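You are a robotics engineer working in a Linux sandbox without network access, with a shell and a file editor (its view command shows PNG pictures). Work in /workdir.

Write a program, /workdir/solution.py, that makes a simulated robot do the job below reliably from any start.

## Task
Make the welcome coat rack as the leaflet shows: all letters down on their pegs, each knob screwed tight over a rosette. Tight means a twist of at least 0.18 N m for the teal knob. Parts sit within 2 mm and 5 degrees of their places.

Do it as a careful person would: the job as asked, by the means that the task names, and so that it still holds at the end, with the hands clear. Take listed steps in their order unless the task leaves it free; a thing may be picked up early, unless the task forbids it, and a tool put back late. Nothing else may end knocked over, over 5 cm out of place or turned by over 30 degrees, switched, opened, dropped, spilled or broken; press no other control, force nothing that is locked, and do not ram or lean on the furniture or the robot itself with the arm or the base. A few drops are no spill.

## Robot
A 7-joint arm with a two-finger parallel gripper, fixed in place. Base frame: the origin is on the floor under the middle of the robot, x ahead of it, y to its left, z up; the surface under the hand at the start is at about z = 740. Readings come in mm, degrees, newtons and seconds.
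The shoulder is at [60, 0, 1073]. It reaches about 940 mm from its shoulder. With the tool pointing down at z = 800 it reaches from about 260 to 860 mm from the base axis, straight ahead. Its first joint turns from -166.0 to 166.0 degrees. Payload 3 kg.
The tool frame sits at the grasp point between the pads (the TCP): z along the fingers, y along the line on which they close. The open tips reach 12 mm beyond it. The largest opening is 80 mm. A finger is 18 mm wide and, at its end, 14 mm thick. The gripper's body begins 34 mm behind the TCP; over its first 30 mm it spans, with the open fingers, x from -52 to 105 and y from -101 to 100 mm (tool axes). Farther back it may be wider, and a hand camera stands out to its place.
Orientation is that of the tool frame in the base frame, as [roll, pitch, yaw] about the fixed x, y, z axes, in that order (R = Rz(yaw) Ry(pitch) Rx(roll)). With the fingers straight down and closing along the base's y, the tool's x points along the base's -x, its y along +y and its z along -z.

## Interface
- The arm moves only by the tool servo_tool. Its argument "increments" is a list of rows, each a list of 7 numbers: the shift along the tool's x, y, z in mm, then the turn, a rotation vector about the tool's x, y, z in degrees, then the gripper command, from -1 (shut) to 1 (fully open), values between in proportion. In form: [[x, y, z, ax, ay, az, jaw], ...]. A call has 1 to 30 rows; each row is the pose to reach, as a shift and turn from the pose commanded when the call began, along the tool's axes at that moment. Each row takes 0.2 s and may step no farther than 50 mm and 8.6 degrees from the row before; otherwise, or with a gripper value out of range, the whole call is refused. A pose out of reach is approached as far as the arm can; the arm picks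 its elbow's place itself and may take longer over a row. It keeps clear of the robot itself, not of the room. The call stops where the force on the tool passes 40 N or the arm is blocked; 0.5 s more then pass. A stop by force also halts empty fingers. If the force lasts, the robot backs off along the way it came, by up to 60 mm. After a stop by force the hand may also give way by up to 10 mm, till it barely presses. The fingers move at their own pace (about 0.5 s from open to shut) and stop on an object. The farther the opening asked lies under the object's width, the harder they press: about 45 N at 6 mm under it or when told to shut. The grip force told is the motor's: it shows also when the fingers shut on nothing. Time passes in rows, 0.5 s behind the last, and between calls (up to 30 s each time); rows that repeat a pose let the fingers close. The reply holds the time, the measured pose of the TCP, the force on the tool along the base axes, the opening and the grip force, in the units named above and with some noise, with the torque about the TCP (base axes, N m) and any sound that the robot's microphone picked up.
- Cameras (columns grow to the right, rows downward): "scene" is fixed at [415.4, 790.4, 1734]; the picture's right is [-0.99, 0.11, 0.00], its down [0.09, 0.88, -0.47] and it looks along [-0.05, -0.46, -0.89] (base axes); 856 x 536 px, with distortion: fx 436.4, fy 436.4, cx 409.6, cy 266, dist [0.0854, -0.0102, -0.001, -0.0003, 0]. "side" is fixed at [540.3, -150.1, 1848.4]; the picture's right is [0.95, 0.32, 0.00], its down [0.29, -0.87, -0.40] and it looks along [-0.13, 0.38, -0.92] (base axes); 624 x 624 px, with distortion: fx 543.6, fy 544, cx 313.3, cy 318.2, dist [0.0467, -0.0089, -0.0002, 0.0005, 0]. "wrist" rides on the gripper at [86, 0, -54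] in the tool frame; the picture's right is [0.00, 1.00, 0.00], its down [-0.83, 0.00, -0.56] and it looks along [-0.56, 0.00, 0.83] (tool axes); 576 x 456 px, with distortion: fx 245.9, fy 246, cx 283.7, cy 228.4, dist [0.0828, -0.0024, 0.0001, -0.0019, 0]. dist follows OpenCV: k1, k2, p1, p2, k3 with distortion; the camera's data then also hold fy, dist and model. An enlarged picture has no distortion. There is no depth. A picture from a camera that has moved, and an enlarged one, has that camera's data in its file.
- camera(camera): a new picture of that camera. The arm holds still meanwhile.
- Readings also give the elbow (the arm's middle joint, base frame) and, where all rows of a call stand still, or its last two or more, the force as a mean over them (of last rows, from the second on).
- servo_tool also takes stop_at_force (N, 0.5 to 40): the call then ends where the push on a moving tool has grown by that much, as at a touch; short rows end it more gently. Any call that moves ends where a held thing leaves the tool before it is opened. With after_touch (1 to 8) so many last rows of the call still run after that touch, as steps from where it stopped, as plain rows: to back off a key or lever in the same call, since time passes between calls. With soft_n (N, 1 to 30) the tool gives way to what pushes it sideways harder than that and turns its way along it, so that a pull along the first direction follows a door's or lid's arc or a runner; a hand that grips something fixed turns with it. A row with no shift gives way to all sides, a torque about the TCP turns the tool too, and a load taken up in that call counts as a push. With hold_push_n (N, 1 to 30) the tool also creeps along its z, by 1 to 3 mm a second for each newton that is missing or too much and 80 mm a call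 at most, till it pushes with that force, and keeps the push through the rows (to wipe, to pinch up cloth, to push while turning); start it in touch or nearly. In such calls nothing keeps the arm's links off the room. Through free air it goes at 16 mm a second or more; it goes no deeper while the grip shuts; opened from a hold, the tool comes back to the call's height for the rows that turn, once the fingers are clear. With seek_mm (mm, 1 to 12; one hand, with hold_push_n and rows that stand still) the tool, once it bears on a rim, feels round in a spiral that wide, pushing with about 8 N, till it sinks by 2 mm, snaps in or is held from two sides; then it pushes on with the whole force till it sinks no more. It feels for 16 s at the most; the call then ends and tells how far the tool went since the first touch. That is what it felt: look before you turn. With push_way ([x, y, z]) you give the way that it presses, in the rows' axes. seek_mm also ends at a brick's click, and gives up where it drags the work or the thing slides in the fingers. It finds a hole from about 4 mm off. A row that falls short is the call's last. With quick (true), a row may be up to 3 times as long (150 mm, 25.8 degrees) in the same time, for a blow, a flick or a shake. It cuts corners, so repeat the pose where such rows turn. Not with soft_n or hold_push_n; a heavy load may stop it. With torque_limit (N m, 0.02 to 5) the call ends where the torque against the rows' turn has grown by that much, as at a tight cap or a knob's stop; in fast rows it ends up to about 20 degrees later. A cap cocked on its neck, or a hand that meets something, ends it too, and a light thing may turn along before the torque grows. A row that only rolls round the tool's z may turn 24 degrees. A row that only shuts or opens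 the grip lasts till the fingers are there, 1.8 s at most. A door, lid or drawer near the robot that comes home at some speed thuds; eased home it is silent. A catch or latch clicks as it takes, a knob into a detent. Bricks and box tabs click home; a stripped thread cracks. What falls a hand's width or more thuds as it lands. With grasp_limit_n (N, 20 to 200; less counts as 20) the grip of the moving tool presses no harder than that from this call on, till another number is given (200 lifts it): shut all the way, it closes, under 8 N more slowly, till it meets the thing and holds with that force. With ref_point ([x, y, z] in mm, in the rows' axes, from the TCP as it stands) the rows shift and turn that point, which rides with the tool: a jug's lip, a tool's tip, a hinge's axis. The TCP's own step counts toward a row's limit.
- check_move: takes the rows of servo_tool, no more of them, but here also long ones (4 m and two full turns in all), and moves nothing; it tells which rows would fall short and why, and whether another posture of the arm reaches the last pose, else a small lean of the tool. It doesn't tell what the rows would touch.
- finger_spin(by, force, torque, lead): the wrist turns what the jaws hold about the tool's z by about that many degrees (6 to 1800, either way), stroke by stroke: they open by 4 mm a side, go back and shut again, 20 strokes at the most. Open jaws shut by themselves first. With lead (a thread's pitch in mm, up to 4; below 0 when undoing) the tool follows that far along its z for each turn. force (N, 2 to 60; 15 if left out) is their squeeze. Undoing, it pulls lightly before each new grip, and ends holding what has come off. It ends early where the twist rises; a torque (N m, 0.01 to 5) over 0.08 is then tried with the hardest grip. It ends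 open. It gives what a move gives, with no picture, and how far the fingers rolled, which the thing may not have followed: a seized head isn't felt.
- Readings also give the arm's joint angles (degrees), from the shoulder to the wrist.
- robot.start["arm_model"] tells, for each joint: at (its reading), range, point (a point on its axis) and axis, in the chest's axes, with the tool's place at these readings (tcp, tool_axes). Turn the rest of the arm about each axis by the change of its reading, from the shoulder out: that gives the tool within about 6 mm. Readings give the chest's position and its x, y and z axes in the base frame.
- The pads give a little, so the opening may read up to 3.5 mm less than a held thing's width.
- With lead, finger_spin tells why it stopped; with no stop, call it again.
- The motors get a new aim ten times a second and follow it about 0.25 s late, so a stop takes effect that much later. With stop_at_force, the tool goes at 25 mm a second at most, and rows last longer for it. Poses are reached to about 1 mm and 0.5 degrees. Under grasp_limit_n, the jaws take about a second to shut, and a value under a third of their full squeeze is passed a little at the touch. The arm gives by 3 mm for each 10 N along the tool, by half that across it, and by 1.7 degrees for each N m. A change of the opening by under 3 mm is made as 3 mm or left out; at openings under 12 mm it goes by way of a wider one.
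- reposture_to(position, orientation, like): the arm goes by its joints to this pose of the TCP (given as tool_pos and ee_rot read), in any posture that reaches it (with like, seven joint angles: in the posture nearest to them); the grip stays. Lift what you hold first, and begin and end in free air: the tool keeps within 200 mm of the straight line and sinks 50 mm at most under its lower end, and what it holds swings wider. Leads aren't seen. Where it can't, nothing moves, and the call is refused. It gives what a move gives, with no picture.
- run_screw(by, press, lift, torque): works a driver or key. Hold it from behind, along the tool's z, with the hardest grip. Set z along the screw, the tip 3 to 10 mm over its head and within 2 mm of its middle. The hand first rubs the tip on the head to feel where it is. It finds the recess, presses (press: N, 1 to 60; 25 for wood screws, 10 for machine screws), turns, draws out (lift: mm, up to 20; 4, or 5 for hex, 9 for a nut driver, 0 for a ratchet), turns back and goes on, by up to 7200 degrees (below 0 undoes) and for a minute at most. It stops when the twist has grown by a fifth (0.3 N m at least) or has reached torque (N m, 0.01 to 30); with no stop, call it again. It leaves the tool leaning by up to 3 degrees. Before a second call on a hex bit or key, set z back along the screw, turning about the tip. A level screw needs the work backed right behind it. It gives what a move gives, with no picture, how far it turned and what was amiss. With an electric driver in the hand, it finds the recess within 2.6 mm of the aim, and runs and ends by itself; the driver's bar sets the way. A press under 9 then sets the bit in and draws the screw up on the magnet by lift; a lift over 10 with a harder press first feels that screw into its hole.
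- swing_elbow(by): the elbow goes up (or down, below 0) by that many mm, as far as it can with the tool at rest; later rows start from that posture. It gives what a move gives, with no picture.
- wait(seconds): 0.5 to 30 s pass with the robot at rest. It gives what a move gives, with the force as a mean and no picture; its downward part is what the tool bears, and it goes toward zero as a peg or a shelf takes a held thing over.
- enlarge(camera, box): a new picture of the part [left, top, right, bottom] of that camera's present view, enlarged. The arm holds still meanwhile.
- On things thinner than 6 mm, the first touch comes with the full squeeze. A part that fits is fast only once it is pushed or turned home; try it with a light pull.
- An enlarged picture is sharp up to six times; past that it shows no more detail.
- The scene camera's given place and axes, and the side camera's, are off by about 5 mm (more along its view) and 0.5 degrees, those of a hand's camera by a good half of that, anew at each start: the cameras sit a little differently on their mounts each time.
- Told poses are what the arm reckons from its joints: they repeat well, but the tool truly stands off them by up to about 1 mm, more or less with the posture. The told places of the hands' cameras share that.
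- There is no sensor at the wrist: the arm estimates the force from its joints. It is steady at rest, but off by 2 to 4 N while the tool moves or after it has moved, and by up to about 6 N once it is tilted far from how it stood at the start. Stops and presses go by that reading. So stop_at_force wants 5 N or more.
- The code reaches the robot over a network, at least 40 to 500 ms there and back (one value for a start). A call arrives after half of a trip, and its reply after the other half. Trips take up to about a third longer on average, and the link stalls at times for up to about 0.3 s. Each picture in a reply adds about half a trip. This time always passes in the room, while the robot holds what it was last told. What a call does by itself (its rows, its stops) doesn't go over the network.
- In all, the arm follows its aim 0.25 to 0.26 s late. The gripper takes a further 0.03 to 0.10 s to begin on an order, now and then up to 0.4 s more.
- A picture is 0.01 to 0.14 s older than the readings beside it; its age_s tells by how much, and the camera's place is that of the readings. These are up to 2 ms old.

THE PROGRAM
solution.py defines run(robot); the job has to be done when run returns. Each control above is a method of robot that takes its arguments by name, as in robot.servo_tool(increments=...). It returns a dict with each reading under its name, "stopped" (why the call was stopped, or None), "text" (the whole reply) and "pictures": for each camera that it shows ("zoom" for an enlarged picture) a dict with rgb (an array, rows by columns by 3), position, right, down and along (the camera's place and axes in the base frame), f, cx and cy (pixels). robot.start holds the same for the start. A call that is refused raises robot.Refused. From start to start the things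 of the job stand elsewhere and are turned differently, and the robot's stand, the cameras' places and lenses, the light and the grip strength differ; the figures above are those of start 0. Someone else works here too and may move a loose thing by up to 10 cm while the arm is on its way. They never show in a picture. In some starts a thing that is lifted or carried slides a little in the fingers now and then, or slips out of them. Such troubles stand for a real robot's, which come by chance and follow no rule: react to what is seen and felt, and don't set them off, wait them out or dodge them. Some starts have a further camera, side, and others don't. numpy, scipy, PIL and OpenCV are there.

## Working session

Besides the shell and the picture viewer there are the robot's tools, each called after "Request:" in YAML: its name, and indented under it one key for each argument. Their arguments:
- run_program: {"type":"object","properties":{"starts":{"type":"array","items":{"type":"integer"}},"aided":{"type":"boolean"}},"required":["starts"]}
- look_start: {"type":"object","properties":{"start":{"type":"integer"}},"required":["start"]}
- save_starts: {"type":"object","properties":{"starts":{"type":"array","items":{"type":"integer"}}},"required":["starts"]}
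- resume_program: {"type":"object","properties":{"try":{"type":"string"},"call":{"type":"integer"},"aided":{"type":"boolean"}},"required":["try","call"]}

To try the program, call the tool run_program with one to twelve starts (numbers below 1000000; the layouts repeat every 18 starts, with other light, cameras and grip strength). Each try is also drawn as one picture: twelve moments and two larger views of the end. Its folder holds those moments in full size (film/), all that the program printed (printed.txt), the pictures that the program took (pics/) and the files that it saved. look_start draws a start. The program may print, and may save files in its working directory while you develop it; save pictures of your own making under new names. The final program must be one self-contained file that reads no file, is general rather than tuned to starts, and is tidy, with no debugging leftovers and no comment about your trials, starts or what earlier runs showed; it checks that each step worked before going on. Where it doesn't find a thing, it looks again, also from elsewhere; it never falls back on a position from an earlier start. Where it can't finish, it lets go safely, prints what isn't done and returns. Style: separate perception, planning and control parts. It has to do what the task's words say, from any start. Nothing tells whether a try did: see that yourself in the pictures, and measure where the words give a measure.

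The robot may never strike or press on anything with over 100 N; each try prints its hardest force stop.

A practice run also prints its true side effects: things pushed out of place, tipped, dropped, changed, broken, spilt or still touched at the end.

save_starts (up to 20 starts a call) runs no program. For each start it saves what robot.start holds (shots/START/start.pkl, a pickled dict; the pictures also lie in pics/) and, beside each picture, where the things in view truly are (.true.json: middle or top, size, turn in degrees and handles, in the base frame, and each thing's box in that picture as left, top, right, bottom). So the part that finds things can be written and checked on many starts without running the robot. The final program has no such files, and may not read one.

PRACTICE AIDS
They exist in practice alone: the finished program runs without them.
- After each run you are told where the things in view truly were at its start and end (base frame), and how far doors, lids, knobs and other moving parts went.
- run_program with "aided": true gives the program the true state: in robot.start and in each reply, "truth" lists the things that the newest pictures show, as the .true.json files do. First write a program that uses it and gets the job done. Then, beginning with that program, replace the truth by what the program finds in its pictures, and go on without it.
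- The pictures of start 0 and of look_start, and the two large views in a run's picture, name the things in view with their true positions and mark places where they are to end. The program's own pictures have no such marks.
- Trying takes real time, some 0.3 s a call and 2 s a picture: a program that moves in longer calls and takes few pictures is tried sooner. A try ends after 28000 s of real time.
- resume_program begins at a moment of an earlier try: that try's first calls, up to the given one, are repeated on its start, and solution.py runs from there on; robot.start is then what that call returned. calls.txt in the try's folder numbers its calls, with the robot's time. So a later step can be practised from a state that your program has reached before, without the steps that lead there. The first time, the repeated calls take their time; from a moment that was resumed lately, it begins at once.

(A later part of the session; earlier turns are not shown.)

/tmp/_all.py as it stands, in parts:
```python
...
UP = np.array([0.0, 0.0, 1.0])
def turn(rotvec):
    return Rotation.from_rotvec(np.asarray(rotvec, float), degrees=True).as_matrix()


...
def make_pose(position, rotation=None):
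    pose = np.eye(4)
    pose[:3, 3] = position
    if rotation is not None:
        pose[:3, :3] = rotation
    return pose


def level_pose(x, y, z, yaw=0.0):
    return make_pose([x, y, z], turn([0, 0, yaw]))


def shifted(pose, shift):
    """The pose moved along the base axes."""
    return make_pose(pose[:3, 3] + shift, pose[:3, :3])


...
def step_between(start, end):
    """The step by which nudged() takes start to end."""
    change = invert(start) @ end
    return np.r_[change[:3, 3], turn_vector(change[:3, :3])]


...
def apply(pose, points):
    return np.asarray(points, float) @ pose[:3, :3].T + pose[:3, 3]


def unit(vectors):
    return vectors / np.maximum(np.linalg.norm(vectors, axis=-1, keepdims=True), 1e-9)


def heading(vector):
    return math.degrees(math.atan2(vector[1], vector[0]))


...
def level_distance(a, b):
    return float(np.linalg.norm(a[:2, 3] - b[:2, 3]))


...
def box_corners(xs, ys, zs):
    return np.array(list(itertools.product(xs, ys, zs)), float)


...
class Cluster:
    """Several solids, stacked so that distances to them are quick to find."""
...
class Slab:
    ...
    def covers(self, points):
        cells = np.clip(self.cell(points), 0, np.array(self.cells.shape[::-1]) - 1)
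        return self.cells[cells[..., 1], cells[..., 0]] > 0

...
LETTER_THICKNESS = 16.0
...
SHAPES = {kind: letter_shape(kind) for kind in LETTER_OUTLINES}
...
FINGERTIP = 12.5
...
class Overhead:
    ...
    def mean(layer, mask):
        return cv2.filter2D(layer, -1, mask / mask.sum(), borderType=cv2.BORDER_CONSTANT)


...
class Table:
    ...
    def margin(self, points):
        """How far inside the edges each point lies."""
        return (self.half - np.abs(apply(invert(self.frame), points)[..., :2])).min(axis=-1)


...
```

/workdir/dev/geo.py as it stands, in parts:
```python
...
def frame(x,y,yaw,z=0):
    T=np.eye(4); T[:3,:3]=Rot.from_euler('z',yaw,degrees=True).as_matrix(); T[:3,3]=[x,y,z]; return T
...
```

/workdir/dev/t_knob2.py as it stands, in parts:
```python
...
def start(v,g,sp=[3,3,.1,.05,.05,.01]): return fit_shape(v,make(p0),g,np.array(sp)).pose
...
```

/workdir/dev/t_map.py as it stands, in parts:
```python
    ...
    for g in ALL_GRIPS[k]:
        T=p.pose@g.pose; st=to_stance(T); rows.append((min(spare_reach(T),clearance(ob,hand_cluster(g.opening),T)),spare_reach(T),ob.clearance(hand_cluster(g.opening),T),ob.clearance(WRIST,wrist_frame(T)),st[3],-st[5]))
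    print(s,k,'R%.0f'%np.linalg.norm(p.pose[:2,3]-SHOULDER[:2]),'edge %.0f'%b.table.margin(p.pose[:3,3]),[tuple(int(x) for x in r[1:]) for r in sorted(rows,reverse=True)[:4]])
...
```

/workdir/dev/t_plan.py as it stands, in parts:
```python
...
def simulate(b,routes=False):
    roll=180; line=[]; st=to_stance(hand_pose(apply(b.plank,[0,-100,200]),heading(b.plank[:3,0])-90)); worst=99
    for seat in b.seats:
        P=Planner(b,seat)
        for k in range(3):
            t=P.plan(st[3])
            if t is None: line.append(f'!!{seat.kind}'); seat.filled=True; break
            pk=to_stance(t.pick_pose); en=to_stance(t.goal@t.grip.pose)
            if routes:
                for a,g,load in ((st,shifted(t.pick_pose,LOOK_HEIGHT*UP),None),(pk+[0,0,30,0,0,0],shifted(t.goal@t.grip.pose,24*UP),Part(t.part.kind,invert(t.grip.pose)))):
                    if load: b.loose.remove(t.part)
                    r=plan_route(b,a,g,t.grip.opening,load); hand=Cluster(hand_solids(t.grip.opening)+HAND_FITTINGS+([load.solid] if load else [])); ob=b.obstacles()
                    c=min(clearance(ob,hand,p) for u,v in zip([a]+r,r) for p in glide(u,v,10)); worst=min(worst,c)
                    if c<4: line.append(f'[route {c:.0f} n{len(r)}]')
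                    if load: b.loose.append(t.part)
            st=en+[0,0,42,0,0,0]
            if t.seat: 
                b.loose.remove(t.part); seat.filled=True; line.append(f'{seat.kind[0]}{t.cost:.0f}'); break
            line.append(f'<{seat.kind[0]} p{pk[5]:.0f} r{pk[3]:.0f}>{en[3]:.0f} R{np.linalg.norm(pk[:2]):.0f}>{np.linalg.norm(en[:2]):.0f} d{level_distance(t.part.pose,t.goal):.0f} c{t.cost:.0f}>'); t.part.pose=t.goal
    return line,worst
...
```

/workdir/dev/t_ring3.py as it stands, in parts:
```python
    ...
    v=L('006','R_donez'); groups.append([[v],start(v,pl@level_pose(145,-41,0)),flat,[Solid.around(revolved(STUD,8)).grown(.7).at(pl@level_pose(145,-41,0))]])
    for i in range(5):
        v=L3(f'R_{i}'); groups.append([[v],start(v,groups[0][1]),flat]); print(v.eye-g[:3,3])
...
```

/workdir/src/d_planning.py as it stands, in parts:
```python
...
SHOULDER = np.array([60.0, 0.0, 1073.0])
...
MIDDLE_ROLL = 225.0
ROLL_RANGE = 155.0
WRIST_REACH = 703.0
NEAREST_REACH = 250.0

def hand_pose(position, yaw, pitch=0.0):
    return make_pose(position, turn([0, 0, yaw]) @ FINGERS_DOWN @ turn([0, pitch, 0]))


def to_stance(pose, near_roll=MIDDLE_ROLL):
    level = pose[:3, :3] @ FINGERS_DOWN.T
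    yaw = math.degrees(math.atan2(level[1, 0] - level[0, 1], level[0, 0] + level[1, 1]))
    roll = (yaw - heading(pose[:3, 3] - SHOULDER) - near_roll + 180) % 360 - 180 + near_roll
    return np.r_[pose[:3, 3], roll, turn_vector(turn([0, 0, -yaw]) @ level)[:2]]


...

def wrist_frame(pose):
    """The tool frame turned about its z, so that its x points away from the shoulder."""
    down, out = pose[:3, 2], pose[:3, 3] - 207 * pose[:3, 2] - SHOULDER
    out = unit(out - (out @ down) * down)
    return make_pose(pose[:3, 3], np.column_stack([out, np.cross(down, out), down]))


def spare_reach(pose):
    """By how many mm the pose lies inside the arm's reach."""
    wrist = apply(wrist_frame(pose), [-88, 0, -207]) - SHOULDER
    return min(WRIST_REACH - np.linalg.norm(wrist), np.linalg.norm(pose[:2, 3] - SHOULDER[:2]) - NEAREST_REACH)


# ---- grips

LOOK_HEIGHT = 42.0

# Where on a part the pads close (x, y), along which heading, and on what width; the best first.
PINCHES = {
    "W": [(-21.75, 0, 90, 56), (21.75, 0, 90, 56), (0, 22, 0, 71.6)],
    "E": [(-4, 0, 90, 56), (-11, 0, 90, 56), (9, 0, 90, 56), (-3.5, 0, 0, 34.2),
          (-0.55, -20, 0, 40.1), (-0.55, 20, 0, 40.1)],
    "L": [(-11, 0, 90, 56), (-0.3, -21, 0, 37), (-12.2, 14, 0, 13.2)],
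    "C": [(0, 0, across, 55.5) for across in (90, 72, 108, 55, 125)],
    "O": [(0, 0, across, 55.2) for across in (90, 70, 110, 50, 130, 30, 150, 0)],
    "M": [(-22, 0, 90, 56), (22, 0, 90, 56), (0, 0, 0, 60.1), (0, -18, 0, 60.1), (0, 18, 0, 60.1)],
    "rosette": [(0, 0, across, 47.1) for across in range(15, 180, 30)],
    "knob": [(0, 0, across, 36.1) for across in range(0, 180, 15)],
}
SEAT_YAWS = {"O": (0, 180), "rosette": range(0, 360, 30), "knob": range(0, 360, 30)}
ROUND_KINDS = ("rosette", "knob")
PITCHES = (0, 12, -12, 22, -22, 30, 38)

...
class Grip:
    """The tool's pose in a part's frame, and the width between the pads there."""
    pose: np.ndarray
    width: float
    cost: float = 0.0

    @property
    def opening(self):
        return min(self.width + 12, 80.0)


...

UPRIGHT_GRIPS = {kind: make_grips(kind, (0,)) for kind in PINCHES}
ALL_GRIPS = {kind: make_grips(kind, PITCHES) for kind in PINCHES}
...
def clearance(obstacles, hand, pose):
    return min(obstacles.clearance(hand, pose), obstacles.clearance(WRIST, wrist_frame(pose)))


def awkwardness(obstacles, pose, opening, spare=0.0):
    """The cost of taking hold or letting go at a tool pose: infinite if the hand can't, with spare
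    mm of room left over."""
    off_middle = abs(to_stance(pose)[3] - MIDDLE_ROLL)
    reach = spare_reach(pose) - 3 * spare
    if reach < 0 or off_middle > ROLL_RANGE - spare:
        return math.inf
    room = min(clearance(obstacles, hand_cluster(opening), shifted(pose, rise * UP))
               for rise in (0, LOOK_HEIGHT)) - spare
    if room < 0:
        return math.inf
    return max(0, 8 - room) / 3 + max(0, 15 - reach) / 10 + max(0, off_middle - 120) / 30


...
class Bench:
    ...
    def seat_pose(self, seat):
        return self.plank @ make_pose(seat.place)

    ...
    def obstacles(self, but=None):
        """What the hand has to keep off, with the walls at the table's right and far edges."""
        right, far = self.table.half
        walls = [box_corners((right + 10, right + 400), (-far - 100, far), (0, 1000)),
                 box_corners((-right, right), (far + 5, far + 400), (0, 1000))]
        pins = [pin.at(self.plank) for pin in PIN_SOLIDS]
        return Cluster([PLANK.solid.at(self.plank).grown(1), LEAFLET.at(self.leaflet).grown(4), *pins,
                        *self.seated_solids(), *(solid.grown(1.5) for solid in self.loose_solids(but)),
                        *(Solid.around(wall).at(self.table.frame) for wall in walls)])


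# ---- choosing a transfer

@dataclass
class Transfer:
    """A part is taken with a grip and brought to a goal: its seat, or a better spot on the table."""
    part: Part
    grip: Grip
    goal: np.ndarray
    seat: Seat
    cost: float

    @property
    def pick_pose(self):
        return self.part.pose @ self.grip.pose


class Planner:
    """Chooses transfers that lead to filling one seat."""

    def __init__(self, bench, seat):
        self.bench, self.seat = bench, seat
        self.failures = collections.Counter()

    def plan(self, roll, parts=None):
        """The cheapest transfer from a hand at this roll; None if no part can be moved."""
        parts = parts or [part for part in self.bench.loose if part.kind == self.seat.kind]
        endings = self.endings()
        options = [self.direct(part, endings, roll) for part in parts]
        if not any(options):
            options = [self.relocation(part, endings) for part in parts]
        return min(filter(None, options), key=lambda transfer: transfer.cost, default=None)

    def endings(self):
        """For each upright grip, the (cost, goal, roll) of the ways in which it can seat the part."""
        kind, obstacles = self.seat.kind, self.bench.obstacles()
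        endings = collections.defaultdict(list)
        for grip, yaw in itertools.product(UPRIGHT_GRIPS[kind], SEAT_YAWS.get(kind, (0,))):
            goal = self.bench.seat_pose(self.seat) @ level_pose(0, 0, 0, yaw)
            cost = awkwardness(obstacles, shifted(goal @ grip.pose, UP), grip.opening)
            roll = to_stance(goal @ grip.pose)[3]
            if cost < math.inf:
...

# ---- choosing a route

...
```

Request:
run_program:
  starts: [11]
  aided: true

```text
start 11: the program ran to its end; ended at 115 s after 72 calls; force stops 0; side effects: none; picture: runs/010_start11/film.png
truly, at the start (base frame, mm): blue plank middle [536.0, 85.0, 761.0], turned -89.0 degrees; wooden w letter middle [499.0, 466.0, 748.0], turned 29.0 degrees; wooden e letter middle [340.0, 417.0, 748.0], turned -3.0 degrees; wooden l letter middle [378.0, 584.0, 748.0], turned 95.0 degrees; wooden c letter middle [595.0, 524.0, 748.0], turned -20.0 degrees; wooden o letter middle [463.0, 565.0, 748.0], turned 69.0 degrees; wooden m letter middle [380.0, 146.0, 748.0], turned 35.0 degrees; wooden e letter middle [369.0, 260.0, 748.0], turned 109.0 degrees; gilt rosette middle [472.0, -226.0, 745.0], turned 80.0 degrees; gilt rosette middle [367.0, -211.0, 745.0], turned 154.0 degrees; gilt rosette middle [392.0, -16.0, 745.0], turned 128.0 degrees; teal knob middle [559.0, -250.0, 758.0], turned 136.0 degrees; teal knob middle [749.0, -240.0, 758.0], turned -52.0 degrees; teal knob middle [780.0, -107.0, 758.0], turned 55.0 degrees
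truly, at the end (base frame, mm): blue plank middle [536.0, 85.0, 761.0], turned -89.0 degrees; wooden w letter middle [429.0, 480.0, 748.0], turned 18.0 degrees; wooden e letter middle [340.0, 417.0, 748.0], turned -3.0 degrees; wooden l letter middle [365.0, 570.0, 748.0], turned 92.0 degrees; wooden c letter middle [580.0, 510.0, 748.0], turned -16.0 degrees; wooden o letter middle [457.0, 558.0, 748.0], turned 68.0 degrees; wooden m letter middle [380.0, 146.0, 748.0], turned 35.0 degrees; wooden e letter middle [369.0, 260.0, 748.0], turned 109.0 degrees; gilt rosette middle [464.0, -222.0, 745.0], turned 79.0 degrees; gilt rosette middle [367.0, -211.0, 745.0], turned 154.0 degrees; gilt rosette middle [392.0, -16.0, 745.0], turned 128.0 degrees; teal knob middle [559.0, -250.0, 758.0], turned 136.0 degrees; teal knob middle [749.0, -240.0, 758.0], turned -52.0 degrees; teal knob middle [780.0, -107.0, 758.0], turned 55.0 degrees
```

```bash
cd /workdir; cut -c1-200 runs/010_start11/log.txt
```

```text
#1 t1.2 servo n3  [252.2, 337.2, 1045.5] [180.0, 0.0, 180.0] F [-0.1, 0.0, 0.2] gap 80.0 j [59, -26, 2, 150, 1, 57, 60]
#2 t8.1 servo n30  [500.0, 576.0, 851.6] [180.0, 0.1, 9.7] F [-0.5, 1.4, 0.1] gap 0.0 j [47, 46, 8, 82, -7, 52, -134]
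#3 t10.0 servo n6  [540.9, 615.5, 820.3] [179.8, -0.2, 42.0] F [-0.4, -0.2, 0.0] gap 0.0 j [45, 63, 13, 57, -13, 61, -165]
reach 0 695 781.5 [-0.4   0.09 -0.3  -0.2   0.2   0.  ]
#4 t11.2 servo n2  [545.9, 622.2, 819.5] [179.9, 0.2, 42.0] F [-0.4, 1.6, 0.5] gap 0.0 j [46, 67, 13, 50, -13, 64, -166]
reach 0 703 789.5 [-0.08 -0.16  0.5  -0.1  -0.2  -0.  ]
#5 t12.3 servo n2  [549.8, 626.1, 819.9] [-179.6, 0.1, 42.0] F [-0.8, 1.7, 0.4] gap 0.0 j [46, 69, 13, 46, -13, 66, -166]
reach 0 708 795.0 [ 0.01  0.51  0.1   0.4  -0.1   0.  ]
#6 t13.4 servo n2  [552.3, 629.4, 820.5] [179.9, -0.3, 42.0] F [0.9, 0.4, 0.1] gap 0.0 j [46, 70, 13, 44, -13, 67, -166]
reach 0 712 799.0 [ 0.14  0.42 -0.5  -0.1   0.3   0.  ]
#7 t14.6 servo n2  [553.8, 633.7, 820.2] [179.9, 0.2, 41.9] F [0.2, 0.8, 0.7] gap 0.0 j [48, 75, 12, 34, -13, 71, -167]
reach 0 716 803.0 [ 0.19 -1.07 -0.2  -0.1  -0.2   0.1 ]
#8 t16.4 servo n5  [586.2, 672.5, 820.0] [179.9, -25.0, 42.0] F [0.4, 1.0, 0.6] gap 0.0 j [48, 68, 8, 56, -20, 33, -158]
reach 25 695 854.0 [ 0.01  0.63  0.   -0.1   0.    0.  ]
#9 t17.5 servo n2  [590.5, 679.8, 820.4] [179.9, -25.0, 41.9] F [1.0, 0.6, 0.5] gap 0.0 j [48, 71, 8, 50, -19, 35, -159]
reach 25 703 862.0 [ 0.36 -0.53 -0.27 -0.14 -0.    0.09]
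#10 t18.7 servo n2  [593.8, 682.6, 819.3] [-179.6, -25.1, 42.2] F [0.4, -0.4, -0.1] gap 0.0 j [48, 73, 9, 47, -19, 36, -161]
reach 25 708 867.0 [-0.65  0.46  0.47  0.48  0.1  -0.18]
#11 t19.8 servo n2  [596.1, 687.0, 819.7] [179.9, -25.0, 41.9] F [0.2, -0.3, 0.2] gap 0.0 j [49, 76, 9, 42, -19, 39, -161]
reach 25 712 871.0 [ 0.17 -0.57  0.41 -0.14 -0.    0.09]
#12 t21.0 servo n2  [598.5, 688.5, 820.1] [179.9, -25.0, 42.0] F [0.1, -0.1, 1.6] gap 0.0 j [49, 78, 9, 38, -18, 41, -162]
reach 25 716 875.0 [-0.71  0.61 -0.44 -0.1   0.    0.  ]
#13 t22.5 servo n4  [603.4, 696.1, 820.1] [-179.7, -45.0, 41.8] F [-0.3, -1.3, 0.2] gap 0.0 j [53, 73, -4, 55, -26, 9, -144]
reach 45 695 882.5 [ 0.43 -0.45  0.29  0.16  0.    0.14]
#14 t23.7 servo n2  [608.5, 701.1, 820.5] [-179.8, -44.9, 41.8] F [-1.1, 0.0, 0.5] gap 0.0 j [52, 76, -2, 50, -26, 11, -146]
reach 45 703 890.5 [ 0.19  0.63 -0.52  0.06 -0.1   0.14]
#15 t24.8 servo n2  [611.4, 706.5, 819.6] [179.5, -44.9, 42.3] F [-1.3, -0.8, -1.2] gap 0.0 j [52, 78, -2, 45, -25, 14, -148]
reach 45 708 895.5 [ 0.15 -0.57  0.72 -0.29 -0.1  -0.21]
#16 t26.0 servo n2  [614.2, 708.9, 820.1] [-179.7, -45.0, 41.8] F [-0.9, -0.8, 0.0] gap 0.0 j [51, 80, 0, 42, -24, 15, -149]
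reach 45 712 900.0 [-0.02  0.3  -0.16  0.16  0.    0.14]
#17 t27.2 servo n2  [616.1, 712.3, 820.2] [-179.9, -45.3, 42.0] F [-0.2, 0.5, 0.3] gap 0.0 j [51, 83, 0, 37, -24, 17, -150]
reach 45 716 904.0 [-0.13 -0.26 -0.41  0.1   0.3  -0.  ]
#18 t28.4 servo n2  [616.8, 713.1, 860.4] [-179.9, -45.4, 42.0] F [-1.2, 0.1, 0.1] gap 0.0 j [51, 75, 0, 46, -25, 16, -149]
#19 t30.6 servo n7  [452.1, 548.6, 871.4] [179.9, -29.8, 44.7] F [-0.7, 1.4, 0.4] gap 0.0 j [54, 31, -3, 117, -36, 3, -138]
#20 t32.0 servo n3  [453.0, 550.0, 801.4] [179.8, -30.0, 44.6] F [-1.3, -0.2, 1.0] gap 0.0 j [60, 42, -11, 113, -39, -4, -131]
#21 picture {'camera': 'wrist'}
letter O before None
#22 t33.5 servo n2  [452.1, 549.7, 775.7] [179.8, -30.1, 44.6] F [-0.7, 0.0, 0.4] gap 0.0 j [63, 45, -14, 111, -39, -7, -130]
#23 t36.0 servo n9 {'stop_at_force': 15} [452.9, 549.8, 770.8] [-179.5, -29.9, 44.3] F [-0.7, 0.3, 6.8] gap 0.0 j [62, 46, -13, 110, -39, -7, -130]
#24 t38.3 servo n8  [435.3, 525.2, 765.0] [180.0, -29.9, 44.6] F [1.2, 1.1, -0.1] gap 0.0 j [68, 45, -20, 116, -38, -12, -127]
#25 t40.6 servo n8  [416.5, 501.6, 768.7] [180.0, -29.9, 44.6] F [0.1, 0.6, -0.3] gap 0.0 j [74, 44, -26, 123, -37, -17, -126]
#26 picture {'camera': 'wrist'}
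#27 t42.7 servo n5  [416.8, 501.0, 808.7] [180.0, -29.9, 44.6] F [-1.0, 0.3, -0.9] gap 0.0 j [72, 36, -23, 125, -40, -12, -127]
#28 picture {'camera': 'wrist'}
letter O after None
#29 t44.4 servo n3  [416.9, 501.2, 860.4] [180.0, -29.9, 44.6] F [0.0, 0.2, -0.4] gap 0.0 j [67, 27, -17, 129, -32, -6, -138]
#30 t47.5 servo n12  [586.0, 514.6, 876.4] [-154.9, -20.4, -25.9] F [0.4, 1.8, -0.2] gap 0.0 j [58, 39, -16, 105, -11, 7, -99]
#31 t48.9 servo n3  [585.7, 516.2, 804.3] [-154.9, -19.8, -25.4] F [0.2, 0.5, 0.7] gap 0.0 j [58, 49, -15, 102, -7, 1, -101]
#32 picture {'camera': 'wrist'}
letter C before None
#33 t50.4 servo n2  [586.2, 515.2, 779.3] [-155.1, -20.3, -25.9] F [-1.4, 1.1, 0.8] gap 0.0 j [59, 52, -16, 100, -7, 0, -100]
#34 t52.9 servo n9 {'stop_at_force': 15} [586.2, 516.1, 774.1] [-154.8, -19.8, -25.5] F [0.1, -0.8, 3.2] gap 0.0 j [58, 53, -15, 99, -7, -1, -100]
#35 t55.2 servo n8  [564.7, 493.7, 772.3] [-155.2, -20.0, -25.8] F [-2.0, 0.5, 4.4] gap 0.0 j [60, 50, -17, 107, -7, -4, -99]
#36 t57.5 servo n8  [544.7, 474.1, 770.7] [-155.2, -20.1, -25.3] F [0.8, 1.1, 0.2] gap 0.0 j [62, 48, -19, 113, -8, -8, -98]
#37 picture {'camera': 'wrist'}
#38 t59.6 servo n5  [543.6, 473.5, 810.8] [-155.2, -20.1, -25.3] F [-0.8, -0.1, -1.0] gap 0.0 j [63, 42, -19, 116, -9, -5, -99]
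#39 picture {'camera': 'wrist'}
letter C after None
#40 t61.3 servo n3  [543.3, 473.8, 860.6] [-155.2, -20.1, -25.3] F [0.8, 1.1, 0.1] gap 0.0 j [63, 35, -20, 118, -11, -1, -99]
#41 t65.8 servo n19  [500.1, 465.9, 868.2] [179.9, 0.0, -133.5] F [-0.5, 0.7, -0.1] gap 0.0 j [80, 37, -37, 105, 30, 47, -18]
#42 t67.1 servo n3  [498.9, 466.5, 797.9] [179.9, 0.0, -133.4] F [-1.5, 0.0, -0.4] gap 0.0 j [76, 44, -31, 104, 34, 41, -21]
#43 picture {'camera': 'wrist'}
letter W before None
#44 t68.6 servo n2  [498.8, 465.9, 772.7] [179.9, 0.0, -132.9] F [-0.6, 0.7, -0.8] gap 0.0 j [76, 48, -30, 103, 36, 39, -22]
#45 t71.1 servo n9 {'stop_at_force': 15} [499.1, 465.4, 765.6] [179.9, 0.0, -133.5] F [-0.7, -0.3, 0.7] gap 0.0 j [75, 48, -30, 103, 36, 39, -22]
#46 t73.5 servo n8  [478.2, 444.8, 765.8] [179.9, 0.1, -133.4] F [-0.3, 1.0, -1.1] gap 0.0 j [77, 45, -30, 110, 37, 35, -24]
#47 t75.8 servo n8  [457.8, 421.7, 765.5] [-179.8, 0.0, -133.1] F [-1.1, 0.4, -0.1] gap 0.0 j [78, 41, -29, 117, 37, 32, -25]
#48 picture {'camera': 'wrist'}
#49 t77.9 servo n5  [457.9, 421.9, 805.3] [-179.7, 0.0, -133.1] F [-0.7, -0.1, 0.1] gap 0.0 j [82, 36, -34, 118, 34, 35, -23]
#50 picture {'camera': 'wrist'}
letter W after None
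#51 t79.5 servo n3  [457.6, 422.1, 859.9] [-179.7, 0.0, -133.1] F [-0.5, -0.1, -1.8] gap 0.0 j [85, 30, -38, 120, 28, 40, -19]
#52 t83.9 servo n18  [459.4, -219.9, 863.6] [179.8, 15.0, 151.4] F [-0.4, 0.3, -1.2] gap 0.0 j [101, -10, -138, 153, -38, 6, 28]
#53 t85.2 servo n3  [459.7, -218.6, 795.4] [179.9, 15.1, 151.0] F [-0.8, 0.7, -0.4] gap 0.0 j [120, -23, -162, 143, -82, 3, 66]
#54 picture {'camera': 'wrist'}
rosette before ([472.0, -226.0, 745.0], 80.0)
#55 t86.7 servo n2  [459.1, -219.1, 768.1] [-179.6, 14.9, 151.1] F [-1.5, 1.0, 0.6] gap 0.0 j [117, -29, -159, 138, -95, 6, 78]
#56 t89.1 servo n8 {'stop_at_force': 15} [459.5, -219.0, 764.2] [-179.9, 15.0, 151.5] F [-1.8, 0.1, 8.2] gap 0.0 j [105, -34, -147, 138, -98, 13, 77]
#57 t91.4 servo n8  [433.5, -204.6, 758.3] [179.6, 15.3, 151.4] F [0.1, 1.2, -0.5] gap 0.0 j [94, -36, -139, 142, -108, 17, 82]
#58 t93.8 servo n8  [406.6, -190.2, 762.1] [179.9, 14.7, 150.8] F [1.1, 0.7, -0.1] gap 0.0 j [93, -33, -138, 146, -112, 16, 87]
#59 picture {'camera': 'wrist'}
#60 t95.9 servo n5  [406.1, -189.8, 801.2] [179.9, 14.7, 150.9] F [-1.1, 1.1, -0.4] gap 0.0 j [90, -23, -135, 151, -99, 11, 78]
#61 picture {'camera': 'wrist'}
rosette after ([464.0, -222.0, 745.0], 79.0)
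#62 t97.8 servo n3  [405.7, -189.6, 860.2] [179.9, 14.7, 150.9] F [0.4, 0.4, -0.7] gap 0.0 j [63, -6, -104, 162, -51, 4, 38]
#63 t103.3 servo n21  [389.3, 576.6, 868.4] [-179.9, 19.7, -119.7] F [-1.1, -1.3, -0.1] gap 0.0 j [73, 31, -12, 116, 18, 15, -13]
#64 t104.7 servo n3  [390.8, 576.8, 800.7] [179.8, 20.1, -119.8] F [0.3, 1.5, 1.2] gap 0.0 j [69, 39, -6, 113, 20, 8, -16]
#65 picture {'camera': 'wrist'}
letter L before None
#66 t106.2 servo n2  [390.9, 576.2, 774.6] [179.9, 20.1, -119.8] F [-0.3, 0.1, 0.7] gap 0.0 j [67, 43, -5, 112, 21, 6, -16]
#67 t108.3 servo n7 {'stop_at_force': 15} [391.3, 577.1, 770.4] [-179.7, 19.9, -120.1] F [-0.3, 0.3, 3.4] gap 0.0 j [68, 43, -6, 111, 20, 6, -15]
#68 t110.6 servo n8  [378.8, 550.3, 771.0] [-180.0, 20.0, -120.0] F [2.6, 2.1, 5.2] gap 0.0 j [66, 40, -3, 118, 21, 2, -17]
#69 t112.9 servo n8  [361.2, 523.0, 767.4] [180.0, 19.9, -119.8] F [-0.1, 0.3, 0.2] gap 0.0 j [64, 38, -1, 124, 21, -2, -18]
#70 picture {'camera': 'wrist'}
#71 t115.0 servo n5  [360.6, 523.1, 806.6] [180.0, 19.8, -119.8] F [0.6, 0.4, -0.4] gap 0.0 j [67, 32, -4, 127, 21, 2, -17]
#72 picture {'camera': 'wrist'}
letter L after None
```

View /workdir/runs/010_start11/film.png

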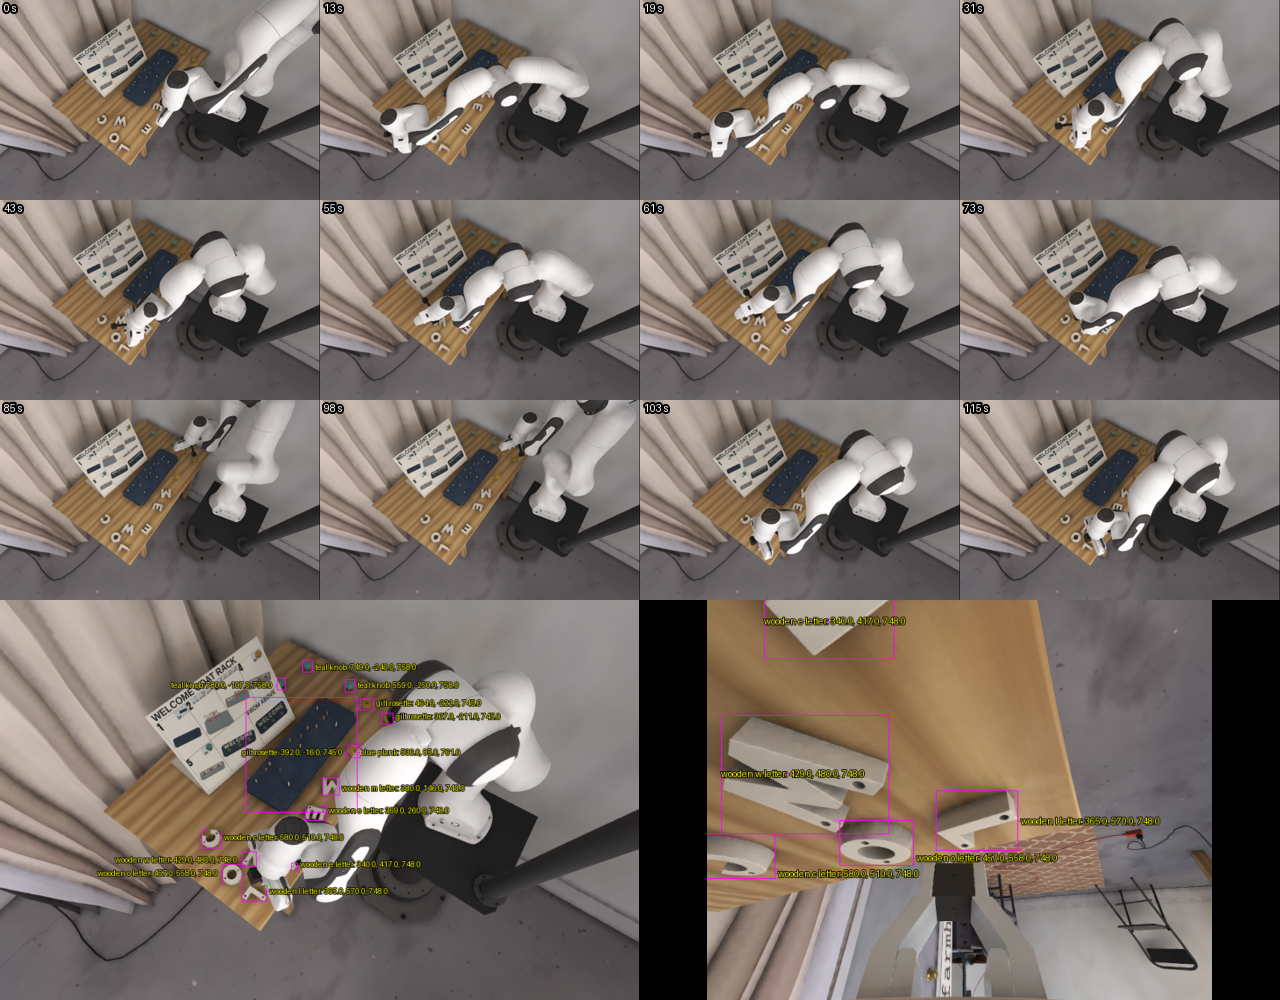

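```bash
cd /workdir; python3 - <<'E'
def sub(f,a,b):
    s=open(f).read(); assert s.count(a)==1,(f,a,s.count(a)); open(f,'w').write(s.replace(a,b))
p='src/d_planning.py'
s=open(p).read()
i,j=s.index('def wrist_frame'),s.index('# ---- grips')
s=s[:i]+'''def wrist_frame(pose):
    """The tool frame turned about its z, so that its x points the way the forearm does."""
    down = pose[:3, 2]
    forearm = turn([0, 0, heading(pose[:3, 3] - 207 * down - SHOULDER)]) @ FOREARM
    out = unit(forearm - (forearm @ down) * down)
    return make_pose(pose[:3, 3], np.column_stack([out, np.cross(down, out), down]))


def spare_reach(pose):
    """By how many mm the pose lies inside the arm's reach."""
    wrist = apply(wrist_frame(pose), [-88, 0, -207]) - SHOULDER
    return min(WRIST_REACH - np.linalg.norm(wrist), np.linalg.norm(pose[:2, 3] - SHOULDER[:2]) - NEAREST_REACH)


def spare_roll(pose):
    """By how many degrees the last joint stays inside its range."""
    roll, twist = to_stance(pose)[3], -heading(pose[:3, 0] @ wrist_frame(pose)[:3, :3])
    return ROLL_RANGE - abs(roll + (twist - roll + 180) % 360 - 180 - MIDDLE_ROLL)


'''+s[j:]
open(p,'w').write(s)
sub(p,'''ROLL_RANGE = 155.0
WRIST_REACH = 703.0
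''','''ROLL_RANGE = 165.0
FOREARM = turn([0, 33, 0])[:, 0]
WRIST_REACH = 715.0
''')
sub(p,'''    off_middle = abs(to_stance(pose)[3] - MIDDLE_ROLL)
    reach = spare_reach(pose) - 3 * spare
    if reach < 0 or off_middle > ROLL_RANGE - spare:
        return math.inf
''','''    reach = spare_reach(pose) - 4 * spare
    if reach < 0 or (roll := spare_roll(pose) - 2 * spare) < 0:
        return math.inf
''')
sub(p,"max(0, 15 - reach) / 10 + max(0, off_middle - 120) / 30","max(0, 20 - reach) / 6 + max(0, 40 - roll) / 20")
sub(p,"right + 10,","right + 14,")
sub(p,"PITCHES = (0, 12, -12, 22, -22, 30, 38)","PITCHES = (0, 12, -12, 22, -22, 30, 36, 42, 47)")
sub(p,"(90, 72, 108, 55, 125)","(90, 80, 100, 70, 110, 60, 120, 50, 130)")
sub(p,"(90, 70, 110, 50, 130, 30, 150, 0)","sorted(range(0, 180, 10), key=lambda a: abs(a - 90))")
sub(p,"range(0, 180, 15)]","range(0, 180, 10)]")
E
cd dev; sed -i 's/rows.append((min(spare_reach(T),clearance(ob,hand_cluster(g.opening),T)),spare_reach(T),/rows.append((min(spare_reach(T),spare_roll(T),clearance(ob,hand_cluster(g.opening),T)),spare_reach(T),spare_roll(T),/' t_map.py; python3 t_map.py; (python3 t_plan.py 0 1 2 3 4 5 6 7 8 > /tmp/o1 2>&1 &  python3 t_plan.py 9 10 11 12 13 14 15 16 17 > /tmp/o2 2>&1; wait); cat /tmp/o1 /tmp/o2 | sed 's/\[route [23] n.\] //g'
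```

```text
1 E R856 edge 184 [(-15, 136, 14, 12, 296, 47), (-16, 132, 12, 25, 296, 42), (-17, 127, 8, 25, 296, 36), (-20, 121, 4, 19, 296, 29)]
2 L R864 edge 88 [(-9, -19, 12, 34, 386, 29), (-22, 160, 9, 54, 206, -21), (-22, -10, 21, 54, 386, 22), (-26, 136, 9, 22, 295, 47)]
7 O R839 edge 185 [(5, 131, 7, 8, 304, 47), (4, 127, 5, 22, 304, 42), (1, 120, 2, 39, 304, 36), (25, 78, 0, 8, 334, 29)]
9 C R853 edge 167 [(4, 119, 11, 16, 313, 42), (7, 125, 11, 3, 313, 46), (10, 101, 2, 4, 324, 36), (4, 92, 0, 20, 324, 29)]
13 rosette R789 edge 178 [(14, 50, 2, 40, 75, 42), (16, 46, 1, 35, 75, 36), (5, 104, -4, 11, 285, 0), (17, 42, -6, 30, 75, 29)]
15 C R880 edge 134 [(-12, -14, 12, 10, 383, 29), (-5, -22, 5, 15, 383, 36), (-26, -5, 21, 13, 383, 21), (-26, 155, 9, 13, 203, -21)]
16 E R842 edge 184 [(7, 132, -1, 8, 303, 46), (6, 127, -4, 22, 303, 42), (4, 131, -5, 7, 304, 46), (3, 121, -7, 34, 303, 36)]
16 knob R791 edge 222 [(11, 48, 13, 22, 77, 36), (9, 52, 12, 30, 77, 42), (13, 112, 8, 14, 257, -21), (30, 45, 7, 38, 67, 41)]
17 rosette R864 edge 29 [(6, 107, 4, 2, 326, 42), (9, 115, -3, 1, 326, 46), (2, 97, -4, 20, 326, 36), (-4, 88, -15, 17, 326, 29)]
0 6s W3 E2 L5 [route 4 n4] [route 4 n4] C4 O2 <M p22 r143>144 R852>793 d60 c5> M3 E3 r3 r2 r2 k0 <k p-22 r320>319 R882>827 d60 c4> k1 <k p22 r141>139 R875>822 d60 c4> k0 worst 3
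1 4s W4 E2 L5 C3 O4 M3 !!E r3 r2 r2 k0 k0 [route 1 n3] k1 worst 1
2 4s W2 E3 !!L C3 O4 <M p12 r192>192 R831>771 d60 c5> M3 E3 r3 r2 r2 k0 [route -0 n4] [route 1 n4] k0 k0 worst -0
3 6s <W p22 r198>196 R847>791 d60 c6> W3 E2 L3 C5 O2 <M p0 r147>154 R435>410 d60 c2> M4 E3 r2 r2 <r p22 r162>162 R897>807 d90 c6> r2 k0 k0 <k p22 r252>254 R842>812 d35 c4> k1 worst 3
4 5s W4 E2 L4 C3 <O p22 r236>239 R826>778 d60 c4> O2 M3 E3 r2 r2 <r p12 r206>205 R859>828 d35 c2> r2 k0 k0 <k p-12 r327>325 R862>831 d35 c2> k1 worst 3
5 6s W3 E3 L4 C3 <O p-30 r329>332 R854>779 d90 c9> O2 [route -3 n4] <M p12 r185>184 R824>793 d35 c3> M2 E3 r2 r2 [route -4 n4] [route -5 n3] r5 k0 k0 k0 worst -5
6 5s W4 E3 L3 <C p-22 r335>335 R834>775 d60 c4> C2 <O p22 r194>192 R863>776 d90 c8> O2 M3 E3 r3 r2 r3 k0 k1 k2 worst 3
7 4s W3 E2 L3 C3 <O p-30 r334>335 R864>775 d90 c9> O2 M4 E4 r2 r2 r2 k0 k0 k4 worst 3
8 4s W3 E3 <L p12 r127>127 R794>760 d35 c3> L3 C3 <O p12 r174>172 R838>784 d60 c8> O3 M4 <E p0 r240>181 R690>701 d0 c3> E4 r2 r2 r2 k0 k0 k1 worst 3
9 5s W2 E2 L4 <C p-36 r314>316 R877>796 d90 c13> C4 O2 M3 E4 r2 r2 <r p12 r151>148 R871>820 d60 c4> r2 k0 k0 k0 worst 3
10 5s W3 E3 L3 <C p-12 r328>330 R867>815 d60 c4> C2 <O p-42 r291>289 R863>810 d60 c10> [route -1 n4] O4 M4 E3 r3 r2 r2 k0 k0 k0 worst -1
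11 6s W4 E3 L5 C3 O3 M3 E4 r2 r2 r2 k0 k0 <k p-42 r74>73 R786>754 d35 c6> [route -1 n5] k3 worst -1
12 6s <W p-30 r362>332 R905>843 d60 c8> W3 E2 L2 C3 O3 M3 [route 1 n4] <E p-22 r310>306 R850>779 d90 c9> E3 r3 r2 r2 k0 k1 <k p12 r121>119 R733>705 d35 c2> k0 worst 1
13 5s [route -1 n3] <W p-30 r308>338 R834>737 d90 c8> [route 0 n4] W5 E3 L5 <C p-22 r302>303 R816>781 d35 c4> C2 O3 M3 E4 r2 r2 <r p-36 r76>78 R842>792 d60 c9> r3 k0 k0 k0 worst -1
14 4s W3 E3 L2 C3 O3 M2 E4 r3 r2 r2 k0 k0 k0 worst 3
15 4s W4 E3 L3 !!C O2 <M p12 r153>122 R782>789 d0 c3> M3 E3 r2 r2 r2 k0 k0 k0 worst 3
16 5s W4 E4 L4 C3 O3 <M p22 r158>160 R834>785 d60 c4> M3 !!E r3 [route 4 n3] r4 r5 k0 k0 k5 worst 2
17 4s W3 E4 L3 C4 O2 M3 E4 r2 r2 <r p-42 r327>337 R920>669 d280 c15> r4 k0 k0 k1 worst 3
```

```bash
cd /workdir; python3 - <<'E'
p='src/d_planning.py'
s=open(p).read()
i,j=s.index('# ---- choosing a transfer'),s.index('# ---- choosing a route')
s=s[:i]+'''# ---- choosing a transfer

@dataclass
class Transfer:
    """A part is taken with a grip and brought to a goal: its seat, or a better spot on the table."""
    part: Part
    grip: Grip
    goal: np.ndarray
    cost: float
    seat: Seat = None

    @property
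    def pick_pose(self):
        return self.part.pose @ self.grip.pose


def cheapest(transfers):
    return min((transfer for transfer in transfers if transfer and transfer.cost < math.inf),
               key=lambda transfer: transfer.cost, default=None)


class Planner:
    """Chooses the transfers that lead to filling one seat."""

    def __init__(self, bench, seat):
        self.bench, self.seat = bench, seat
        self.endings = {}
        self.failed_poses = []

    def plan(self, roll, parts):
        """The next transfer for a hand at this roll: one of the parts to the seat, else to a better
        spot, else a neighbour out of its way. None if there is none."""
        self.endings = self.find_endings()
        return (cheapest(self.direct(part, part.pose, roll) for part in parts)
                or cheapest(option for part in parts for option in (self.regrip(part), self.rake(part)))
                or cheapest(self.clearing(part, other) for part in parts for other in self.bench.loose
                            if 0 < level_distance(part.pose, other.pose) < 160))

    def find_endings(self):
        """For each upright grip, the (cost, goal, roll) of the ways in which it can seat the part."""
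        kind, obstacles = self.seat.kind, self.bench.obstacles()
        endings = collections.defaultdict(list)
        for grip, yaw in itertools.product(UPRIGHT_GRIPS[kind], SEAT_YAWS.get(kind, (0,))):
            goal = self.bench.seat_pose(self.seat) @ level_pose(0, 0, 0, yaw)
            cost = awkwardness(obstacles, shifted(goal @ grip.pose, UP), grip.opening)
            roll = to_stance(goal @ grip.pose)[3]
            if cost < math.inf:
                endings[grip].append((cost + (abs(roll - 180) / 60 if kind in ROUND_KINDS else 0), goal, roll))
        return endings

    def grip_cost(self, obstacles, pose, grip, spare=0.0):
        """The cost of using a grip at a tool pose; it rises with each failure close to that pose."""
        cost = awkwardness(obstacles, pose, grip.opening, spare) + grip.cost
        if cost < math.inf:
            changes = [np.abs(step_between(pose, failed)) for failed in self.failed_poses]
            cost += 2 * sum(change[:3].max() < 15 and change[3:].max() < 12 for change in changes)
        return cost

    def direct(self, part, pose, roll=MIDDLE_ROLL, spare=0.0):
        """The cheapest transfer straight to the seat, if the part lies at this pose."""
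        obstacles, options = self.bench.obstacles(but=part), []
        for grip, ways in self.endings.items():
            pick_roll = to_stance(pose @ grip.pose)[3]
            cost = self.grip_cost(obstacles, pose @ grip.pose, grip, spare) + abs(pick_roll - roll) / 120
            options += [Transfer(part, grip, goal, cost + more + abs(end_roll - pick_roll) / 200, self.seat)
                        for more, goal, end_roll in ways]
        return cheapest(options)

    def regrip(self, part):
        return self.relocation(part, lambda goal: self.direct(part, goal, spare=5))

    def clearing(self, part, other):
        return self.relocation(other, lambda goal: level_distance(goal, part.pose) > 170)

    def relocation(self, part, suits):
        """The cheapest transfer, with any grip, to a free spot on the table that suits."""
        obstacles = self.bench.obstacles(but=part)
        starts = [(self.grip_cost(obstacles, part.pose @ grip.pose, grip), grip) for grip in ALL_GRIPS[part.kind]]
        starts = sorted((start for start in starts if start[0] < math.inf), key=lambda start: start[0])
        return self.put_down(part, starts[:8], suits) if starts else None

    def put_down(self, part, starts, suits):
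        """The cheapest transfer to a free spot that suits, with one of the sorted (cost, grip)."""
        obstacles, best = self.bench.obstacles(but=part), None
        for effort, goal in self.free_spots(part, obstacles):
            if best and effort + starts[0][0] > best.cost:
                break
            option = cheapest([best] + [
                Transfer(part, grip, goal, effort + cost + awkwardness(obstacles, goal @ grip.pose, grip.opening, 2))
                for cost, grip in starts])
            if option is not best and suits(goal):
                best = option
        return best

    def free_spots(self, part, obstacles):
        """The (effort, pose) of clear places on the table for the part, the easiest first."""
        body = Cluster([SHAPES[part.kind].solid])
        toward = unit((self.bench.hub - part.pose[:3, 3]) * [1, 1, 0])
        turns = (0,) if part.kind in ROUND_KINDS else (0, 30, -30, 60, -60, 90, -90)
        ways = itertools.product((0, 35, 60, 90, 125, 170, 220, 280, 350), (0, 25, -25, 50, -50, 85, -85), turns)
        for effort, distance, bearing, yaw in sorted(
                (d / 50 + abs(b) / 100 + abs(y) / 45, d, b, y) for d, b, y in ways if d or not b):
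            place = part.pose[:3, 3] + distance * turn([0, 0, bearing]) @ toward
            goal = level_pose(*place[:2], self.bench.table.frame[2, 3], heading(part.pose[:3, 0]) + yaw)
            if self.bench.table.margin(goal[:3, 3]) > 55 and obstacles.clearance(body, goal) > 15:
                yield effort, goal

    def rake(self, part):
        """The cheapest way to draw a letter nearer with one fingertip hooked behind it."""
        if part.kind in ROUND_KINDS:
            return None
        obstacles, body = self.bench.obstacles(but=part), Cluster([SHAPES[part.kind].solid])
        outward, options = heading(part.pose[:3, 3] - SHOULDER), []
        for bearing in (0, 25, -25, 50, -50):
            pull = -turn([0, 0, outward + bearing])[:, 0]
            stroke = 0
            while stroke < 50 and obstacles.clearance(body, shifted(part.pose, (stroke + 10) * pull)) > 0:
                stroke += 10
            goal = shifted(part.pose, stroke * pull)
            if stroke < 20 or self.bench.table.margin(goal[:3, 3]) < 45:
                continue
            for grip in make_hooks(part.kind, pull @ part.pose[:3, :3]):
                cost = self.grip_cost(obstacles, part.pose @ grip.pose, grip) + abs(bearing) / 25 - stroke / 15
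                if cost < math.inf:
                    options.append(Transfer(part, grip, goal, cost + awkwardness(obstacles, goal @ grip.pose, 80.0)))
        return cheapest(options)


'''+s[j:]
s=s.replace('''    cost: float = 0.0

    @property
    def opening(self):''','''    cost: float = 0.0
    hooks: bool = False

    @property
    def opening(self):''')
s=s.replace('''UPRIGHT_GRIPS = {''','''def make_hooks(kind, pull):
    """The grips that put one open finger's tip just behind a wall of a letter, in line with its middle."""
    slab, pull = SHAPES[kind].pieces[0], pull[:2]

    def room(spots):
        return np.linalg.norm(spots[:, None] - slab.points, axis=2).min(axis=1) * ~slab.covers(spots)

    middle = slab.points.mean(axis=0)
    offsets = box_corners(np.arange(-50, 12), range(-6, 7, 2), (0,))[:, :2]
    spots = middle + offsets @ np.array([pull, [-pull[1], pull[0]]])
    usable = (room(spots) > 11.5) & (room(spots + 4 * pull) < 10.5)
    merit = offsets[:, 0] - np.abs(offsets[:, 1])
    grips = []
    for spot, yaw, pitch, side in itertools.product(
            [spots[usable][merit[usable].argmax()]] if usable.any() else [], range(-60, 61, 10), (35, 45), (-1, 1)):
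        pose = hand_pose([*spot, LETTER_THICKNESS - 7], heading(-pull) + yaw, pitch)
        grips.append(Grip(pose @ make_pose([9, side * 47, -FINGERTIP]), 80.0, 8.0, hooks=True))
    return grips


UPRIGHT_GRIPS = {''')
open(p,'w').write(s)
E
cd dev; python3 - <<'E'
s=open('t_plan.py').read()
s=s.replace("t=P.plan(st[3])","t=P.plan(st[3],[p for p in b.loose if p.kind==seat.kind])").replace("range(3):","range(5):").replace("f'<{seat.kind[0]} p","f'<{t.part.kind[0]}{\"HOOK\"*t.grip.hooks} p").replace("{pk[5]:.0f}","{-pk[5]:.0f}")
s=s.replace("pk+[0,0,30,0,0,0],shifted(t.goal@t.grip.pose,24*UP)","pk+[0,0,42,0,0,0],shifted(t.goal@t.grip.pose,(42 if not t.seat else 30 if t.part.kind!='rosette' else 40)*UP)")
s=s.replace("if load: b.loose.remove(t.part)","if load and t.grip.hooks: continue\n                    if load: b.loose.remove(t.part)")
open('t_plan.py','w').write(s)
E
(python3 t_plan.py 0 1 2 3 4 5 6 7 8 > /tmp/o1 2>&1 &  python3 t_plan.py 9 10 11 12 13 14 15 16 17 > /tmp/o2 2>&1; wait); cat /tmp/o1 /tmp/o2
```

```text
0 5s W3 E2 L5 [route 4 n4] C4 O2 <M p-22 r143>144 R852>793 d60 c5> [route 3 n4] M3 E3 r3 r2 r2 k0 <k p22 r320>319 R882>827 d60 c4> k1 <k p-22 r141>139 R875>822 d60 c4> k0 worst 3
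1 3s W4 E2 L5 C3 O4 M3 !!E r3 r2 r2 k0 k0 [route 2 n3] k1 worst 2
2 4s W2 E3 <LHOOK p45 r46>48 R862>837 d40 c10> <LHOOK p35 r58>58 R847>797 d50 c8> <L p-0 r118>116 R798>767 d35 c2> L3 C3 O4 <M p-12 r192>192 R831>771 d60 c5> M3 E3 r3 r2 r2 k0 [route -0 n4] [route -6 n4] k0 k0 worst -6
3 5s <W p-22 r198>196 R847>791 d60 c6> W3 E2 L3 C5 O2 <M p-0 r147>154 R435>410 d60 c2> M4 E3 r2 r2 <r p-22 r162>162 R897>807 d90 c6> r2 k0 k0 <k p-22 r252>254 R842>812 d35 c4> k1 worst 5
4 4s W4 E2 L4 C3 <O p-22 r236>239 R826>778 d60 c4> O2 M3 E3 r2 r2 <r p-12 r206>205 R859>828 d35 c2> r2 k0 k0 <k p12 r327>325 R862>831 d35 c2> k1 worst 8
5 5s W3 E3 L4 C3 <OHOOK p35 r302>302 R815>765 d50 c5> O5 [route -3 n4] <M p-12 r185>184 R824>793 d35 c3> M2 E3 r2 r2 [route -4 n4] [route -2 n3] r5 k0 k0 k0 worst -4
6 4s W4 E3 L3 <C p22 r335>335 R834>775 d60 c4> C2 <OHOOK p35 r312>312 R829>780 d50 c5> <O p-12 r204>203 R814>779 d35 c3> O2 M3 E3 r3 r2 r3 k0 k1 k2 worst 9
7 4s W3 E2 L3 C3 <OHOOK p35 r327>327 R887>837 d50 c7> [route 4 n4] O5 M4 E4 r2 r2 r2 k0 k0 k4 worst 4
8 4s W3 E3 <L p-12 r127>127 R794>760 d35 c3> L3 C3 <OHOOK p35 r327>327 R859>809 d50 c5> O4 M4 <E p-0 r240>181 R690>701 d0 c3> E4 r2 r2 r2 k0 k0 k1 worst 8
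9 4s W2 E2 L4 <CHOOK p35 r286>284 R833>786 d50 c9> <C p22 r313>318 R831>781 d90 c6> C4 O2 M3 E4 r2 r2 <r p-12 r151>148 R871>820 d60 c4> r2 k0 k0 k0 worst 9
10 4s W3 E3 L3 <C p12 r328>330 R867>815 d60 c4> C2 [route -1 n4] <OHOOK p45 r275>273 R816>770 d50 c6> [route -2 n4] O4 M4 E3 r3 r2 r2 k0 k0 k0 worst -2
11 5s W4 E3 L5 C3 O3 M3 E4 r2 r2 r2 k0 k0 <k p42 r74>73 R786>754 d35 c6> [route -1 n5] k3 worst -1
12 5s <WHOOK p35 r312>312 R882>832 d50 c5> W4 E2 L2 C3 O3 M3 [route 1 n4] <E p22 r310>306 R850>779 d90 c9> [route 2 n4] E3 r3 r2 r2 k0 k1 <k p-12 r121>119 R733>705 d35 c2> k0 worst 1
13 4s [route 3 n3] <W p30 r308>338 R834>737 d90 c8> [route -2 n3] W5 E3 L5 <C p22 r302>303 R816>781 d35 c4> C2 O3 M3 E4 r2 r2 [route 2 n4] [route 3 n2] <r p36 r76>78 R842>792 d60 c9> r3 k0 k0 k0 worst -2
14 3s W3 E3 L2 C3 O3 M2 E4 r3 r2 r2 k0 k0 k0 worst 9
15 4s W4 E3 L3 <CHOOK p35 r307>306 R863>835 d30 c12> <C p-22 r202>193 R873>680 d220 c14> C3 O3 [route 4 n2] <M p-12 r153>122 R782>789 d0 c3> M3 E3 r2 r2 r2 k0 k0 k0 worst 4
16 4s W4 E4 L4 C3 O3 <M p-22 r158>160 R834>785 d60 c4> M3 !!E r3 [route 4 n3] [route 4 n3] r4 [route 2 n4] r5 k0 k0 [route 2 n3] k5 worst 2
17 3s W3 E4 L3 C4 O2 M3 E4 r2 r2 <r p42 r327>337 R920>669 d280 c15> r4 k0 k0 k1 worst 6
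```

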